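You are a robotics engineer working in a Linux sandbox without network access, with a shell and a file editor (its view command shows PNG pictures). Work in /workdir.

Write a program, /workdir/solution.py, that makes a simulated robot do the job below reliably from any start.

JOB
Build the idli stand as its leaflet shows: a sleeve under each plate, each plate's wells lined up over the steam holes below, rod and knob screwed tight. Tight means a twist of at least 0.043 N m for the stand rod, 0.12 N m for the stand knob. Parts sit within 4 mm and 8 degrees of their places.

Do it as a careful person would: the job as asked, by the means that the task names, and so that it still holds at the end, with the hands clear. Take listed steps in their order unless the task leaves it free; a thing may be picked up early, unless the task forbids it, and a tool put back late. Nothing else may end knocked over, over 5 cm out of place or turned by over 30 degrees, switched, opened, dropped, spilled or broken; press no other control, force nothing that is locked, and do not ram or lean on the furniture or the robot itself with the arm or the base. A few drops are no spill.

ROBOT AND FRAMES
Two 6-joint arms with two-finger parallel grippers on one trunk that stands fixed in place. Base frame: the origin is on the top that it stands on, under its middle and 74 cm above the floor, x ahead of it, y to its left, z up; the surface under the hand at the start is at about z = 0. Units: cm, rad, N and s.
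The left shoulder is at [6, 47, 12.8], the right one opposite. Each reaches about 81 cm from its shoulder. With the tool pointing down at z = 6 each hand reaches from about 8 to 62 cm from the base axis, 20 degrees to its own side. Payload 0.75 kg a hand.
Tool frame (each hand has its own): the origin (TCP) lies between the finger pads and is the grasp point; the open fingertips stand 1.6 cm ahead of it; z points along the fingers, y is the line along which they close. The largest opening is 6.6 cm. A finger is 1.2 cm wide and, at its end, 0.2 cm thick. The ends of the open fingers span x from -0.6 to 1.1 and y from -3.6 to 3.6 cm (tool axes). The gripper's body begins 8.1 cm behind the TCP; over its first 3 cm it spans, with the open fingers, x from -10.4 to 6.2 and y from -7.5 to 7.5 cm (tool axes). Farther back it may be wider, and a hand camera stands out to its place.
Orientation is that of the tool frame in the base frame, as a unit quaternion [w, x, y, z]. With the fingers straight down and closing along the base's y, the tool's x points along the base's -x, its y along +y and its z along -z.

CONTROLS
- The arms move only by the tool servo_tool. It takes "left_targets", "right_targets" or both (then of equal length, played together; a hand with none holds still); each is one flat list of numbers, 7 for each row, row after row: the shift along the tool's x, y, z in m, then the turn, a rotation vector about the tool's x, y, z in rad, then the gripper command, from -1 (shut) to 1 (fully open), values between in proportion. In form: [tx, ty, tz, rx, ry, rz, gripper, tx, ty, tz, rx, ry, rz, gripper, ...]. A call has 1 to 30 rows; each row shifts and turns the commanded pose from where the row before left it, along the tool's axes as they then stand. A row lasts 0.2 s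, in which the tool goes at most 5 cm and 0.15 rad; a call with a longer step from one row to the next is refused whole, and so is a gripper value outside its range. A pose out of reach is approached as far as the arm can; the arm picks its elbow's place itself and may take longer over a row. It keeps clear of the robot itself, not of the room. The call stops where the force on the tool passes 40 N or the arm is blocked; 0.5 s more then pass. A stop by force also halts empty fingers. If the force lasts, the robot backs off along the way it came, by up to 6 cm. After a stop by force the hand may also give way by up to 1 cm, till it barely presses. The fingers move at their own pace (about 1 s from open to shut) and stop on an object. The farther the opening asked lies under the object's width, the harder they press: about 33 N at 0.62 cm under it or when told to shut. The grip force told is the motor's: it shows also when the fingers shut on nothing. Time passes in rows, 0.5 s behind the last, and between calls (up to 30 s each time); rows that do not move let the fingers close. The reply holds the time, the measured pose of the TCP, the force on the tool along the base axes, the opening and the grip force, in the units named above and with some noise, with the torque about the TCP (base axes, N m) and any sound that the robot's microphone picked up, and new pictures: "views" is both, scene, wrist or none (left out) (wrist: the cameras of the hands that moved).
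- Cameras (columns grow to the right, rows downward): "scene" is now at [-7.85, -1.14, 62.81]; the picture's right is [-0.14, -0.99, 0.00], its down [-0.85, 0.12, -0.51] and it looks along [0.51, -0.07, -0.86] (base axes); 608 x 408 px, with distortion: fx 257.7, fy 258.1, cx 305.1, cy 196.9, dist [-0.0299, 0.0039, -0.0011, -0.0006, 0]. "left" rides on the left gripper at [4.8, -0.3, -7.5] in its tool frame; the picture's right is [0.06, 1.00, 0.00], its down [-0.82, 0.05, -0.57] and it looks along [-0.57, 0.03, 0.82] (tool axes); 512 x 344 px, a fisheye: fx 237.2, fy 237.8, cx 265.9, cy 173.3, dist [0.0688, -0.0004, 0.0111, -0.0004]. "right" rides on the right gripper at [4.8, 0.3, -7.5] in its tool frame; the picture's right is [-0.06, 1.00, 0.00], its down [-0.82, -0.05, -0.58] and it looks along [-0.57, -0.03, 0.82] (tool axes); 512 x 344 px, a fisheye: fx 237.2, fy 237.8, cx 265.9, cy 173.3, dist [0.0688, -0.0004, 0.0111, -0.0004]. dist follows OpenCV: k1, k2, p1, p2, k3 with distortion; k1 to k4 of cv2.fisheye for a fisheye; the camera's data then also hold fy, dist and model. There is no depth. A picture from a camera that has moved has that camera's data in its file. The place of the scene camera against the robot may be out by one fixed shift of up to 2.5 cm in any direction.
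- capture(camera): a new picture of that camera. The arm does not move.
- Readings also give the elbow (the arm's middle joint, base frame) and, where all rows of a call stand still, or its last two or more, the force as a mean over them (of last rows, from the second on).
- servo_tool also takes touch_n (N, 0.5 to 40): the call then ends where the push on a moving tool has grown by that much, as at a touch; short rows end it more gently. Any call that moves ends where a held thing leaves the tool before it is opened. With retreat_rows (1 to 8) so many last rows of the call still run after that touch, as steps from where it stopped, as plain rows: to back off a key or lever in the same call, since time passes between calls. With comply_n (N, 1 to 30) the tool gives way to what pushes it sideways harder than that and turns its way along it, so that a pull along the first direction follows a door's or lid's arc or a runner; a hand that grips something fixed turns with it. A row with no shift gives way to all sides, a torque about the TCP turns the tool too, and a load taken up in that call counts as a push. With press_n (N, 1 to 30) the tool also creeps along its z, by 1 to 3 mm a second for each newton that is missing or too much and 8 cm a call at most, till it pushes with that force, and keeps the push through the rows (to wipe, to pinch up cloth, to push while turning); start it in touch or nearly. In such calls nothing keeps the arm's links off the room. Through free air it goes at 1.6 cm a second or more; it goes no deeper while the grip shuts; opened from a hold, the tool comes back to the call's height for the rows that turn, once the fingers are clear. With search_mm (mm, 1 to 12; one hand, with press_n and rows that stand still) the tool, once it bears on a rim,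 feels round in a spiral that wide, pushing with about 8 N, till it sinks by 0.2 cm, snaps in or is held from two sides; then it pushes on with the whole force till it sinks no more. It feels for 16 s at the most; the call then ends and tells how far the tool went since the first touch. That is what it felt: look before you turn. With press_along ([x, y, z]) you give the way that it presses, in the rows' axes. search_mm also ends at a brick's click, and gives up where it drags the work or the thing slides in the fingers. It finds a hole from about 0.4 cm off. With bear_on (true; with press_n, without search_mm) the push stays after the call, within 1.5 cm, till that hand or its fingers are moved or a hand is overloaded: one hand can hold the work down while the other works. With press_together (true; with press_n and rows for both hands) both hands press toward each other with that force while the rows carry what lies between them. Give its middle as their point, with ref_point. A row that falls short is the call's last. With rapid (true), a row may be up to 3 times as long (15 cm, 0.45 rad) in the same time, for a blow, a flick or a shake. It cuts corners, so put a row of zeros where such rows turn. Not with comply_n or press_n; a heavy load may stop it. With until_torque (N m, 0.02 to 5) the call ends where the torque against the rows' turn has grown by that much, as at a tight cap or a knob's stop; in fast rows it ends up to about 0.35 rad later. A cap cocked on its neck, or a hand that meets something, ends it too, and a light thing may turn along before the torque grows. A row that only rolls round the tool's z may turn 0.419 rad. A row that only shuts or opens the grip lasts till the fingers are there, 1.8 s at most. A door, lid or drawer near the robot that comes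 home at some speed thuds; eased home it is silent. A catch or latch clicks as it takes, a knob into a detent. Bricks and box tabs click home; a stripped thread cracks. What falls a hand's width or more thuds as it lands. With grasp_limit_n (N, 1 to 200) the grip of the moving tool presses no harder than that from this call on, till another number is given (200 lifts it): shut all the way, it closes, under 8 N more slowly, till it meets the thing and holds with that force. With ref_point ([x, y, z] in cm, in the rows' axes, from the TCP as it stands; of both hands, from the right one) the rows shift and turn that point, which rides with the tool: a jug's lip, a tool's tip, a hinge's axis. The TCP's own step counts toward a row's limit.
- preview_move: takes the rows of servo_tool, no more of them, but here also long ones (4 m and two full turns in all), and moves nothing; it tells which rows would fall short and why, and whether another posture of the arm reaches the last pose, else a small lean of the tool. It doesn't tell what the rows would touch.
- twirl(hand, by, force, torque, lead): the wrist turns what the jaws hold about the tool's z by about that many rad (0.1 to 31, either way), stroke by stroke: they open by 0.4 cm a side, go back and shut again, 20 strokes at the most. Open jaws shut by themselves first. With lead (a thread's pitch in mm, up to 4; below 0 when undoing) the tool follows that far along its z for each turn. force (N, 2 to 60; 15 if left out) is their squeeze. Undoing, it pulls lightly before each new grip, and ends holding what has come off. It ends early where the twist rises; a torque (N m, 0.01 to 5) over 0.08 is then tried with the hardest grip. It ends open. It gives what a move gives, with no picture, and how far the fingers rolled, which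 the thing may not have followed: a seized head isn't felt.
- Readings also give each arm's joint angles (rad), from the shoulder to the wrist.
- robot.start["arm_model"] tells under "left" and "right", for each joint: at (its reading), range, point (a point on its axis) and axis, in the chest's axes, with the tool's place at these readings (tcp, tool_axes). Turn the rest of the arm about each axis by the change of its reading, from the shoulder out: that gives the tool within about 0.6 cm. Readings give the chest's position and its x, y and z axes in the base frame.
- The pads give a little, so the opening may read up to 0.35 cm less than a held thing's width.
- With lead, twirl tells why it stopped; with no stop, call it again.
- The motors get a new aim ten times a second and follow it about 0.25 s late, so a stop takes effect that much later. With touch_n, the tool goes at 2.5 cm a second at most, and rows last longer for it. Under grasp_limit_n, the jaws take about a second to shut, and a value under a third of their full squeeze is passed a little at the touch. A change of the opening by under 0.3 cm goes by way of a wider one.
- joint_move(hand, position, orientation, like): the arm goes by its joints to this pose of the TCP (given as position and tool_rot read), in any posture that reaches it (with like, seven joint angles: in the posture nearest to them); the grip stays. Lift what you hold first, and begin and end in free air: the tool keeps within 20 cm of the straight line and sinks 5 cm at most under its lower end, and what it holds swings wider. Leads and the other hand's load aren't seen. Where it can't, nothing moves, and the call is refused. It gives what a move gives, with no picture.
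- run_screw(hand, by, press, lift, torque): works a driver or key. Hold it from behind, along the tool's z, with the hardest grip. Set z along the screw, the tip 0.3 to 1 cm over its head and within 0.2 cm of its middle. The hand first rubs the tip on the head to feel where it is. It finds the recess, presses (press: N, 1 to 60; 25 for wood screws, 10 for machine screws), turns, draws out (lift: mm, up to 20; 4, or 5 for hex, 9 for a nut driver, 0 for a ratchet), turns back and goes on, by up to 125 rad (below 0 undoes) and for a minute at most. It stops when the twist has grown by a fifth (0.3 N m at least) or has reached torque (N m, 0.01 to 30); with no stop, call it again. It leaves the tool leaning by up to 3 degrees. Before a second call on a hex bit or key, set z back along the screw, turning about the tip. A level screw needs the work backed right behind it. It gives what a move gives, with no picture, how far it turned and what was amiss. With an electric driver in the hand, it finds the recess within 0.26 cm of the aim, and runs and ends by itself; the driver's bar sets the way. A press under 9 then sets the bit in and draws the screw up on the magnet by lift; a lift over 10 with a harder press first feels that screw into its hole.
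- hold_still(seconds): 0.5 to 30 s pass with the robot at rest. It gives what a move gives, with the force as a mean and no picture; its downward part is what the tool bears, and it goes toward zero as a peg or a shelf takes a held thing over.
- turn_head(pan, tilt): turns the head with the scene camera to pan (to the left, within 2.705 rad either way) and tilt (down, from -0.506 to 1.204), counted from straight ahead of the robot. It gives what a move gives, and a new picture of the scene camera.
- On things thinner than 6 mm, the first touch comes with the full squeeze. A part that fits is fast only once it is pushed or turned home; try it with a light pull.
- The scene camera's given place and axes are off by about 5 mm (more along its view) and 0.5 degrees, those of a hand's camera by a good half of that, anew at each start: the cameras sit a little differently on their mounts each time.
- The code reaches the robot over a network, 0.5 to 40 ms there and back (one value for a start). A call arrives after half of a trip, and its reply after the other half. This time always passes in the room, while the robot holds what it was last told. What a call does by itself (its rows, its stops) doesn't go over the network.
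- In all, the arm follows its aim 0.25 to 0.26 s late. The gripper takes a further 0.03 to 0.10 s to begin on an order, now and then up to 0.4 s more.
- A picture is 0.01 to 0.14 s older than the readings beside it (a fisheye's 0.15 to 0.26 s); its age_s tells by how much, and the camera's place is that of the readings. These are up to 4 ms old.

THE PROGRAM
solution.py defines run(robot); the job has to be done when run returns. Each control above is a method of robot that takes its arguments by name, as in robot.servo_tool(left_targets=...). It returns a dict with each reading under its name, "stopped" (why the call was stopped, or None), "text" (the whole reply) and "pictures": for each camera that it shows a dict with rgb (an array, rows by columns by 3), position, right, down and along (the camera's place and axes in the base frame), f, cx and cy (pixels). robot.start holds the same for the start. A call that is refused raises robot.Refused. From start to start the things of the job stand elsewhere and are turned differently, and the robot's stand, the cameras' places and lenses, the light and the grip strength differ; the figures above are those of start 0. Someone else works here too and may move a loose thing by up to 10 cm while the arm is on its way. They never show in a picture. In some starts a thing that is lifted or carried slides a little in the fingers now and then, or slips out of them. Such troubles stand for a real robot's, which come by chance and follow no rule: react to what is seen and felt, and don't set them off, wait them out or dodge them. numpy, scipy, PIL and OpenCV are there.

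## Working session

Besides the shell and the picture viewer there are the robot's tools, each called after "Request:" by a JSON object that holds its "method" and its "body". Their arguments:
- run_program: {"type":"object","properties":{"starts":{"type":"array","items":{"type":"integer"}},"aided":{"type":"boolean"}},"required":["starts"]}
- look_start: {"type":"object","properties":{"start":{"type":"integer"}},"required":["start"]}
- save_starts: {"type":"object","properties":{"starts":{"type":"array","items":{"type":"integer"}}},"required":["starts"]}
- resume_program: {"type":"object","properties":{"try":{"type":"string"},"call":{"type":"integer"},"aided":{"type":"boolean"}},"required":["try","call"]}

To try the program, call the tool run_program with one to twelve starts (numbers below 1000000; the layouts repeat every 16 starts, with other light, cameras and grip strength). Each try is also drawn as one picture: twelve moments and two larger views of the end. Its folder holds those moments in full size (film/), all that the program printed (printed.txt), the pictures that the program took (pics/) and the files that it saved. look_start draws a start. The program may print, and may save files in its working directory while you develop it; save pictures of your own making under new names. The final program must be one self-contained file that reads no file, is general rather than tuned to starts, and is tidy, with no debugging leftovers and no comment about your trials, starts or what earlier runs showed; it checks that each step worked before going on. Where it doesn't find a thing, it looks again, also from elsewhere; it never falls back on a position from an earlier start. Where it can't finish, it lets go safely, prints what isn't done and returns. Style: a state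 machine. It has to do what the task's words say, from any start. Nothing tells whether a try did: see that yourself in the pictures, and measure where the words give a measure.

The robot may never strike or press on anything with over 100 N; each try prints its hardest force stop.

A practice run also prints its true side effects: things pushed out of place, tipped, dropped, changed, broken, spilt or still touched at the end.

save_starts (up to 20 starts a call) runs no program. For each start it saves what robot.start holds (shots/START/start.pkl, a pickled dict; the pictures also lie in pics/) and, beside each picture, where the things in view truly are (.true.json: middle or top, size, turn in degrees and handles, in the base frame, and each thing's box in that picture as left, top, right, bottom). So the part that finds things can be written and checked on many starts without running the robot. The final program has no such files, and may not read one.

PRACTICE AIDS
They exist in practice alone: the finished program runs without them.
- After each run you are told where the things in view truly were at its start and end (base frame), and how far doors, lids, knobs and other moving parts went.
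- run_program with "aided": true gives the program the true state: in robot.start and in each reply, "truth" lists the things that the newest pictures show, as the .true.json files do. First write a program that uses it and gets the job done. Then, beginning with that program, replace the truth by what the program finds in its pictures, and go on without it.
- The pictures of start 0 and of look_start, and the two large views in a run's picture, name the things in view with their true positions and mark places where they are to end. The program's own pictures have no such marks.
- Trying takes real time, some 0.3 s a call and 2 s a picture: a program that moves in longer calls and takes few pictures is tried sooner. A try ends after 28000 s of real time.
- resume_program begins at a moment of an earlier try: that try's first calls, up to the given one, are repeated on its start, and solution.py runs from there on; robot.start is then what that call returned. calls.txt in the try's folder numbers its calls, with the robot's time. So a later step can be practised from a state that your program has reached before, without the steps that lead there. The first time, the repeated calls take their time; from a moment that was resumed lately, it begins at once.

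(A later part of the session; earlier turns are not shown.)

View /workdir/pics/m.png

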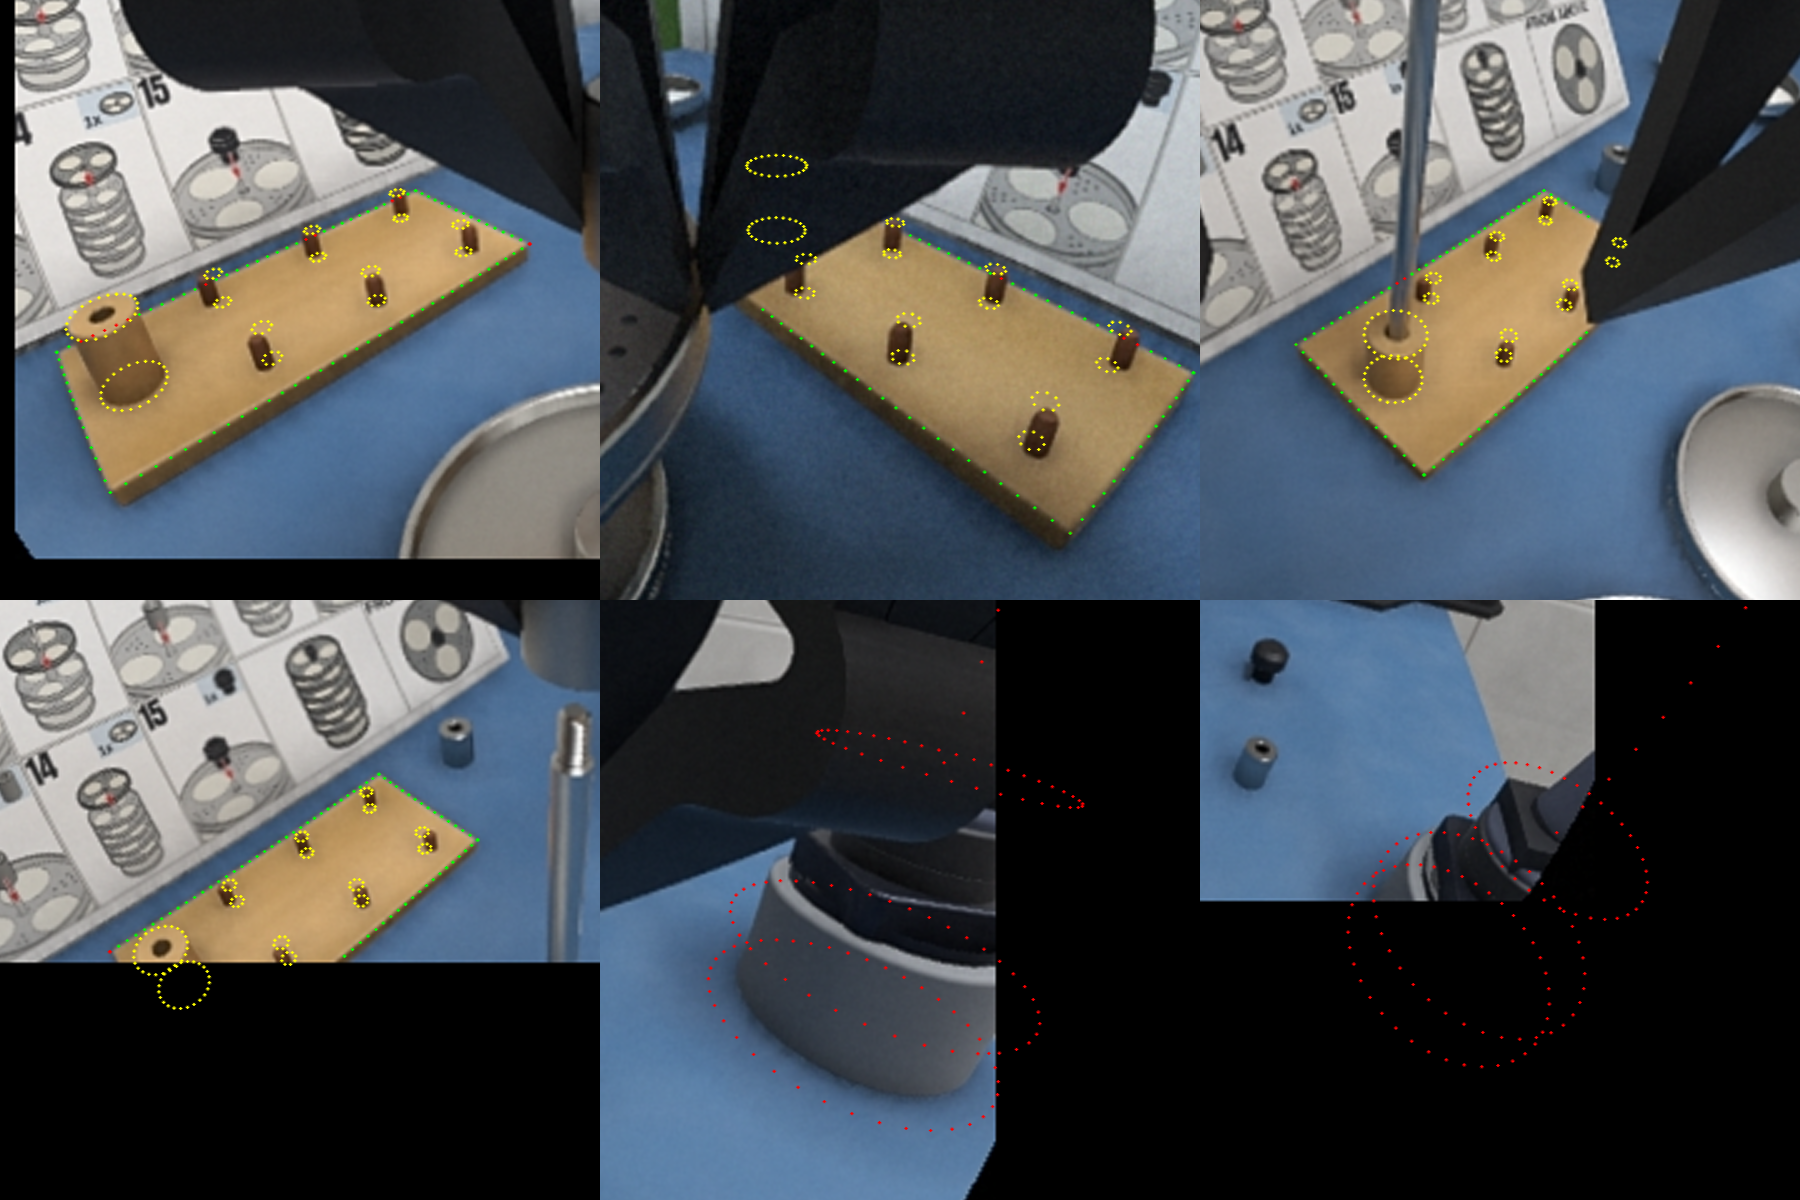

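```bash
cd /workdir && ls -la . src dev
```

```text
.:
total 44
drwxr-xr-x  8 agent agent 4096 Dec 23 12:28 .
drwxr-xr-x 22 root  root  4096 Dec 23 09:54 ..
drwxr-xr-x  3 agent agent 4096 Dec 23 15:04 dev
drwxr-xr-x  2 agent agent 4096 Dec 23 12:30 pics
drwxr-xr-x 29 agent agent 4096 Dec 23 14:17 runs
drwxr-xr-x 18 agent agent 4096 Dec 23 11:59 shots
-rw-r--r--  1 agent agent 1921 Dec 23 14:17 solution.py
drwxr-xr-x  2 agent agent 4096 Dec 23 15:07 src
drwxr-xr-x  3 agent agent 4096 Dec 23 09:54 start0

dev:
total 344
drwxr-xr-x 3 agent agent  4096 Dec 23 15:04 .
drwxr-xr-x 8 agent agent  4096 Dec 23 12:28 ..
drwxr-xr-x 2 agent agent  4096 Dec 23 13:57 __pycache__
-rw-r--r-- 1 agent agent   228 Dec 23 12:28 build.py
-rw-r--r-- 1 agent agent 34389 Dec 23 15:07 core.py
-rw-r--r-- 1 agent agent   549 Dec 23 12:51 crop.py
-rw-r--r-- 1 agent agent  1233 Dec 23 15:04 dims.py
-rw-r--r-- 1 agent agent  3514 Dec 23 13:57 ex.py
-rw-r--r-- 1 agent agent  1162 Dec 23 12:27 fing.py
-rw-r--r-- 1 agent agent  1943 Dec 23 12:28 fing2.py
-rw-r--r-- 1 agent agent  1251 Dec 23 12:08 fit0.py
-rw-r--r-- 1 agent agent  3582 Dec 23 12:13 fit1.py
-rw-r--r-- 1 agent agent  2316 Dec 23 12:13 fit2.py
-rw-r--r-- 1 agent agent  1718 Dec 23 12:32 fr1.py
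-rw-r--r-- 1 agent agent  1972 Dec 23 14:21 fric.py
-rw-r--r-- 1 agent agent  1443 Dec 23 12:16 k2.py
-rw-r--r-- 1 agent agent  2534 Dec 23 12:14 kin.py
-rw-r--r-- 1 agent agent  1084 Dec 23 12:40 lag.py
-rw-r--r-- 1 agent agent   225 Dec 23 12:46 lag2.py
-rw-r--r-- 1 agent agent   502 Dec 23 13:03 lag3.py
-rw-r--r-- 1 agent agent  4114 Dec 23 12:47 lib.py
-rw-r--r-- 1 agent agent   756 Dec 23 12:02 mont.py
-rw-r--r-- 1 agent agent  2263 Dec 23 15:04 ov.py
-rw-r--r-- 1 agent agent  1505 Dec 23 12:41 planv.py
-rw-r--r-- 1 agent agent  1699 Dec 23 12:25 side.py
-rw-r--r-- 1 agent agent 16419 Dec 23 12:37 state_cal0.pkl
-rw-r--r-- 1 agent agent 16660 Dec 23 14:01 state_pl1.pkl
-rw-r--r-- 1 agent agent 16691 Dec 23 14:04 state_pl2.pkl
-rw-r--r-- 1 agent agent 16691 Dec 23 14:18 state_pl3.pkl
-rw-r--r-- 1 agent agent 16691 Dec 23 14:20 state_pl4.pkl
-rw-r--r-- 1 agent agent 16467 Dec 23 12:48 state_rod1.pkl
-rw-r--r-- 1 agent agent 16660 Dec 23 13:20 state_rod2.pkl
-rw-r--r-- 1 agent agent 16660 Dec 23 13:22 state_rod3.pkl
-rw-r--r-- 1 agent agent 16660 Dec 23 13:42 state_rod4.pkl
-rw-r--r-- 1 agent agent 16660 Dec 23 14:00 state_sl1.pkl
-rw-r--r-- 1 agent agent   385 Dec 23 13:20 t1.py
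-rw-r--r-- 1 agent agent  2426 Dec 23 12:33 tcal.py

src:
total 56
drwxr-xr-x 2 agent agent 4096 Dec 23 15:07 .
drwxr-xr-x 8 agent agent 4096 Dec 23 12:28 ..
-rw-r--r-- 1 agent agent 3017 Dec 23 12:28 10_geometry.py
-rw-r--r-- 1 agent agent 9991 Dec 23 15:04 20_camera.py
-rw-r--r-- 1 agent agent 3906 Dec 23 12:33 30_model.py
-rw-r--r-- 1 agent agent 5149 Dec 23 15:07 40_parts.py
-rw-r--r-- 1 agent agent 2629 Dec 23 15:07 45_finding.py
-rw-r--r-- 1 agent agent 4129 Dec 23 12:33 50_calibration.py
-rw-r--r-- 1 agent agent 5568 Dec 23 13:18 60_arm.py
```

```bash
cd /workdir && cat src/10_geometry.py src/20_camera.py
```

```text
"""Builds the idli stand: foot, rod, six times a sleeve and a plate, then the knob.

The readings of the arms are off by several degrees, so the program first fits a model of both
arms and all cameras to its pictures of the plates.  A state machine then takes the parts one by
one: it looks, grips, measures the part in the fingers against its place, fits it and checks it.
Lengths are in cm and angles in rad; a pose is a 4 x 4 matrix.
"""
import itertools
from dataclasses import dataclass, field

import cv2
import numpy as np
from scipy.ndimage import map_coordinates
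from scipy.optimize import least_squares
from scipy.spatial.transform import Rotation

# ---------------------------------------------------------------------------------- geometry

X, Y, Z = np.eye(3)
DEG = np.pi / 180
norm = np.linalg.norm


def turn(vector):
    return Rotation.from_rotvec(vector).as_matrix()


def turn_of(matrix):
    return Rotation.from_matrix(matrix).as_rotvec()


def about(axis, angle):
    """Rotation matrices about the axis numbered 0, 1 or 2."""
    angle = np.asarray(angle, float)
    i, j = (axis + 1) % 3, (axis + 2) % 3
    out = np.zeros(angle.shape + (3, 3))
    out[..., axis, axis] = 1
    out[..., i, i] = out[..., j, j] = np.cos(angle)
    out[..., j, i] = np.sin(angle)
    out[..., i, j] = -out[..., j, i]
    return out


def pose(place=(0, 0, 0), axes=np.eye(3)):
    place, axes = np.asarray(place, float), np.asarray(axes, float)
    out = np.zeros(np.broadcast_shapes(place.shape[:-1], axes.shape[:-2]) + (4, 4))
    out[..., :3, :3], out[..., :3, 3], out[..., 3, 3] = axes, place, 1
    return out


def standing(x, y, z=0.0, yaw=0.0):
    return pose((x, y, z), about(2, yaw))


def inverse(frame):
    axes = np.swapaxes(frame[..., :3, :3], -1, -2)
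    return pose(-(axes @ frame[..., :3, 3:])[..., 0], axes)


def carry(frame, points):
    return np.asarray(points, float) @ frame[:3, :3].T + frame[:3, 3]


def shifted(frame, by):
    return pose(by) @ frame


def raised(frame, by):
    return shifted(frame, by * Z)


def nudge(step):
    """The pose that belongs to six numbers: a rotation vector and a shift."""
    step = np.asarray(step, float)
    return pose(step[..., 3:6], turn(step[..., :3]))


def nudge_of(frame):
    return np.concatenate([turn_of(frame[..., :3, :3]), frame[..., :3, 3]], -1)


def unit(vectors):
    return vectors / (norm(vectors, axis=-1, keepdims=True) + 1e-12)


def wrap(angle, period=2 * np.pi):
    return (angle + period / 2) % period - period / 2


def heading(vector):
    return np.arctan2(vector[1], vector[0])


def level(angle):
    return np.array([np.cos(angle), np.sin(angle), 0.0])


def angle_between(a, b):
    return np.arctan2(norm(np.cross(a, b)), np.dot(a, b))


def swing(start, end):
    """The shortest rotation that takes one direction to another."""
    return turn(unit(np.cross(start, end)) * angle_between(start, end))


def apart(a, b):
    """Distance on the table."""
    return float(np.hypot(a[0] - b[0], a[1] - b[1]))


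# ---------------------------------------------------------------------------------- pictures

class View:
    """A picture with its lens and the pose of its camera."""

    def __init__(self, picture):
        self.rgb = np.asarray(picture["rgb"], np.float32)
        self.smooth = cv2.GaussianBlur(self.rgb, (0, 0), 0.7)
        self.focal = np.array([picture["f"], picture.get("fy", picture["f"])])
        self.middle = np.array([picture["cx"], picture["cy"]])
        self.lens = np.array(picture.get("dist", np.zeros(5)), float)
        self.fisheye = picture.get("model") == "fisheye"
        axes = np.array([picture["right"], picture["down"], picture["along"]], float).T
        self.told = self.pose = pose(picture["position"], turn(turn_of(axes)))
        self.free = np.zeros(self.rgb.shape[:2], np.uint8)
        self.free[2:-2, 2:-2] = 1
        self.arm = self.joints = None

    @property
    def eye(self):
        return self.pose[:3, 3]

    def pixels(self, points):
        """Where points given in the camera's frame show."""
        k = self.lens
        if self.fisheye:
            off = np.hypot(points[..., 0], points[..., 1]) + 1e-9
            angle = np.minimum(np.arctan2(off, points[..., 2]), 1.7)
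            bent = angle * np.polyval([k[3], k[2], k[1], k[0], 1], angle * angle)
            return points[..., :2] * (bent / off)[..., None] * self.focal + self.middle
        x, y = (np.clip(points[..., i] / np.maximum(points[..., 2], 1e-3), -3, 3) for i in (0, 1))
        r2 = x * x + y * y
        radial = np.polyval([k[4], k[1], k[0], 1], r2)
        flat = np.stack([x * radial + 2 * k[2] * x * y + k[3] * (r2 + 2 * x * x),
                         y * radial + 2 * k[3] * x * y + k[2] * (r2 + 2 * y * y)], -1)
        return flat * self.focal + self.middle

    def project(self, points):
        return self.pixels(carry(inverse(self.pose), points))

    def shows(self, pixels):
        """Which pixels lie in the picture and are not covered."""
        height, width = self.free.shape
        column = np.clip(np.rint(pixels[..., 0]), 0, width - 1).astype(int)
        row = np.clip(np.rint(pixels[..., 1]), 0, height - 1).astype(int)
        return self.free[row, column] > 0

    def cover(self, points, margin=3):
        """Marks what lies behind a convex body, given by points in the camera's frame."""
        hull = cv2.convexHull(np.rint(self.pixels(points)).astype(np.int32))
        cv2.fillConvexPoly(self.free, hull, 0)
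        cv2.polylines(self.free, [hull], True, 0, 2 * margin)

    def colours(self, pixels):
        where = [pixels[..., 1], pixels[..., 0]]
        return np.stack([map_coordinates(self.smooth[..., c], where, order=1, mode="nearest")
                         for c in range(3)], -1)

    def plan(self, xs, ys, frame):
        """The plane z = 0 of a frame as seen from above, and which of its points show."""
        grid = np.stack(np.broadcast_arrays(xs[:, None], ys[None, :], 0.0), -1)
        pixels = self.project(carry(frame, grid)).astype(np.float32)
        picture = cv2.remap(self.smooth, pixels[..., 0], pixels[..., 1], cv2.INTER_LINEAR)
        return picture, self.shows(pixels)


# An outline is an array with a row for each point of an edge: its place (3), the way along the
# edge (3), the way out of the shape (3), and whether the inside is brighter, darker or either.
BRIGHT, DARK, EITHER = 1, -1, 0


def edge(points, along, outward, shade):
    points = np.asarray(points, float)
    return np.hstack([points, np.broadcast_to(along, points.shape),
                      np.broadcast_to(outward, points.shape), np.full((len(points), 1), shade)])


def circle(middle, radius, count, shade, start=0.0, span=2 * np.pi):
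    angle = start + (np.arange(count) + 0.5) * span / count
    outward = np.stack([np.cos(angle), np.sin(angle), 0 * angle], 1)
    return edge(np.asarray(middle) + radius * outward, np.cross(Z, outward), outward, shade)


def line(start, end, outward, count, shade):
    return edge(np.linspace(start, end, count), unit(np.subtract(end, start)), outward, shade)


def limbs(eye, radius, low, high, count, shade):
    """The two sides of a cylinder about z, as seen from the eye."""
    spread = np.arccos(min(radius / max(np.hypot(eye[0], eye[1]), 1e-6), 0.9))
    sides = [level(heading(eye) + sign * spread) for sign in (-1, 1)]
    return np.vstack([line(radius * s + low * Z, radius * s + high * Z, s, count, shade)
                      for s in sides])


def near_arc(eye, height, radius, count, shade, span=2.4):
    return circle(height * Z, radius, count, shade, heading(eye) - span / 2, span)


def far_arc(eye, height, radius, count, shade, span=2.4):
    return near_arc(-eye, height, radius, count, shade, span)


def barrel(eye, radius, low, high, count, shade):
    """The silhouette of a cylinder about z."""
    top = (far_arc if eye[2] > high else near_arc)(eye, high, radius, count, shade)
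    bottom = (far_arc if eye[2] < low else near_arc)(eye, low, radius, count, shade)
    top[:, 8], bottom[:, 8] = 1, -1
    return np.vstack([limbs(eye, radius, low + 0.1, high - 0.1, count, shade), top, bottom])


def behind(eye, outline, height, radius):
    """Which points of an outline are seen through a level disc about z."""
    points = outline[:, :3]
    share = (height - points[:, 2:]) / (eye[2] - points[:, 2:] + 1e-9)
    return (norm((points + share * (eye - points))[:, :2], axis=1) < radius) & (abs(share[:, 0] - 0.5) < 0.5)


def trace(view, outline, frames):
    """The pixels of an outline, and their outward normals, for poses in the camera's frame."""
    axes = np.swapaxes(frames[..., :3, :3], -1, -2)
    points = outline[:, :3] @ axes + frames[..., None, :3, 3]
    pixels = view.pixels(points)
    along = view.pixels(points + 0.01 * outline[:, 3:6] @ axes) - pixels
    outward = view.pixels(points + 0.01 * outline[:, 6:9] @ axes) - pixels
    normals = unit(np.stack([along[..., 1], -along[..., 0]], -1))
    return pixels, normals * np.sign((normals * outward).sum(-1, keepdims=True))


def contrast(inside, outside, shade):
    """How strong an edge of the expected kind lies between two colours."""
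    step = (inside - outside) / (0.5 * (inside + outside).mean(-1, keepdims=True) + 40)
    return np.where(shade == EITHER, norm(step, axis=-1) / np.sqrt(3),
                    shade * (step @ [0.5, 0.4, 0.1]))


def scores(view, outline, frames, width=1.2):
    """For each of many poses in the base frame, how well the outline lies on edges (0 to 1)."""
    pixels, normals = trace(view, outline, inverse(view.pose) @ frames)
    strength = contrast(view.colours(pixels - width * normals),
                        view.colours(pixels + width * normals), outline[:, 9])
    shown = view.shows(pixels)
    total = (np.tanh(strength / 0.2) * shown).sum(-1)
    return total / np.maximum(shown.sum(-1), 0.6 * len(outline))


def find_edges(view, outline, frame, reach):
    """Looks across each point of the outline for the edge, up to so many pixels away."""
    pixels, normals = trace(view, outline, frame)
    steps = np.arange(-reach - 1.25, reach + 1.26, 0.25)
    colours = view.colours(pixels[:, None] + steps[:, None] * normals[:, None])
    strength = contrast(colours[:, :-6], colours[:, 6:], outline[:, 9:])
    steps, rows = steps[3:-3], np.arange(len(outline))
    peak = (strength[:, 1:-1] > strength[:, :-2]) & (strength[:, 1:-1] >= strength[:, 2:])
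    liking = np.sqrt(np.maximum(strength[:, 1:-1], 0)) * np.exp(-0.5 * (steps[1:-1] / reach) ** 2)
    best = (liking * peak).argmax(1) + 1
    before, top, after = (strength[rows, best + i] for i in (-1, 0, 1))
    offset = steps[best] + 0.125 * np.clip((before - after) / (before - 2 * top + after - 1e-9), -1, 1)
    found = pixels + offset[:, None] * normals
    weight = np.clip((top - 0.025) / 0.08, 0, 1) * peak[rows, best - 1] * view.shows(found)
    return found, normals, weight, view.shows(pixels)


@dataclass
class Match:
    """A shape fitted to a picture."""
    view: View
    local: np.ndarray        # its pose in the camera's frame
    weight: np.ndarray       # information on a nudge of that pose
    shown: float             # share of the outline that is in sight
    quality: float           # share of that which lies on an edge

    @property
    def pose(self):
        return self.view.pose @ self.local


def match(view, shape, guess, slack, reaches=(5, 3, 2, 1.5)):
    """Fits shape(eye), an outline, to the picture; slack tells how far each of its six
    coordinates may be from the guess."""
    first = frame = inverse(view.pose) @ guess
    prior = np.diag(np.r_[np.asarray(slack, float), 0.2] ** -2.0)
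    swell = 0.0
    for reach in reaches:
        outline = shape(inverse(frame)[:3, 3])
        found, normals, strength, shown = find_edges(view, outline, frame, reach)
        for scale in (max(reach / 2, 0.6), max(reach / 3, 0.5), max(reach / 4, 0.4)):
            points = carry(frame, outline[:, :3])
            pixels = view.pixels(points)
            miss = ((pixels - found) * normals).sum(1) + swell
            slope = np.stack([((view.pixels(points + 1e-4 * axis) - pixels) * normals).sum(1) / 1e-4
                              for axis in frame[:3, :3].T], 1)
            slope = np.hstack([np.cross(outline[:, :3], slope), slope, np.ones((len(miss), 1))])
            weight = strength / (1 + (miss / scale) ** 2) ** 2 / (2 * scale) ** 2
            information = slope.T @ (slope * weight[:, None])
            drift = np.r_[nudge_of(inverse(first) @ frame), swell]
            step = -np.linalg.solve(information + prior, slope.T @ (weight * miss) + prior @ drift)
            frame, swell = frame @ nudge(step), swell + step[6]
    tied = information[:6, 6]
    information = information[:6, :6] - np.outer(tied, tied) / (information[6, 6] + prior[6, 6])
    quality = float((strength * (abs(miss) < 0.8)).sum() / max(shown.sum(), 1))
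    return Match(view, frame, information, float(shown.mean()), quality)
```

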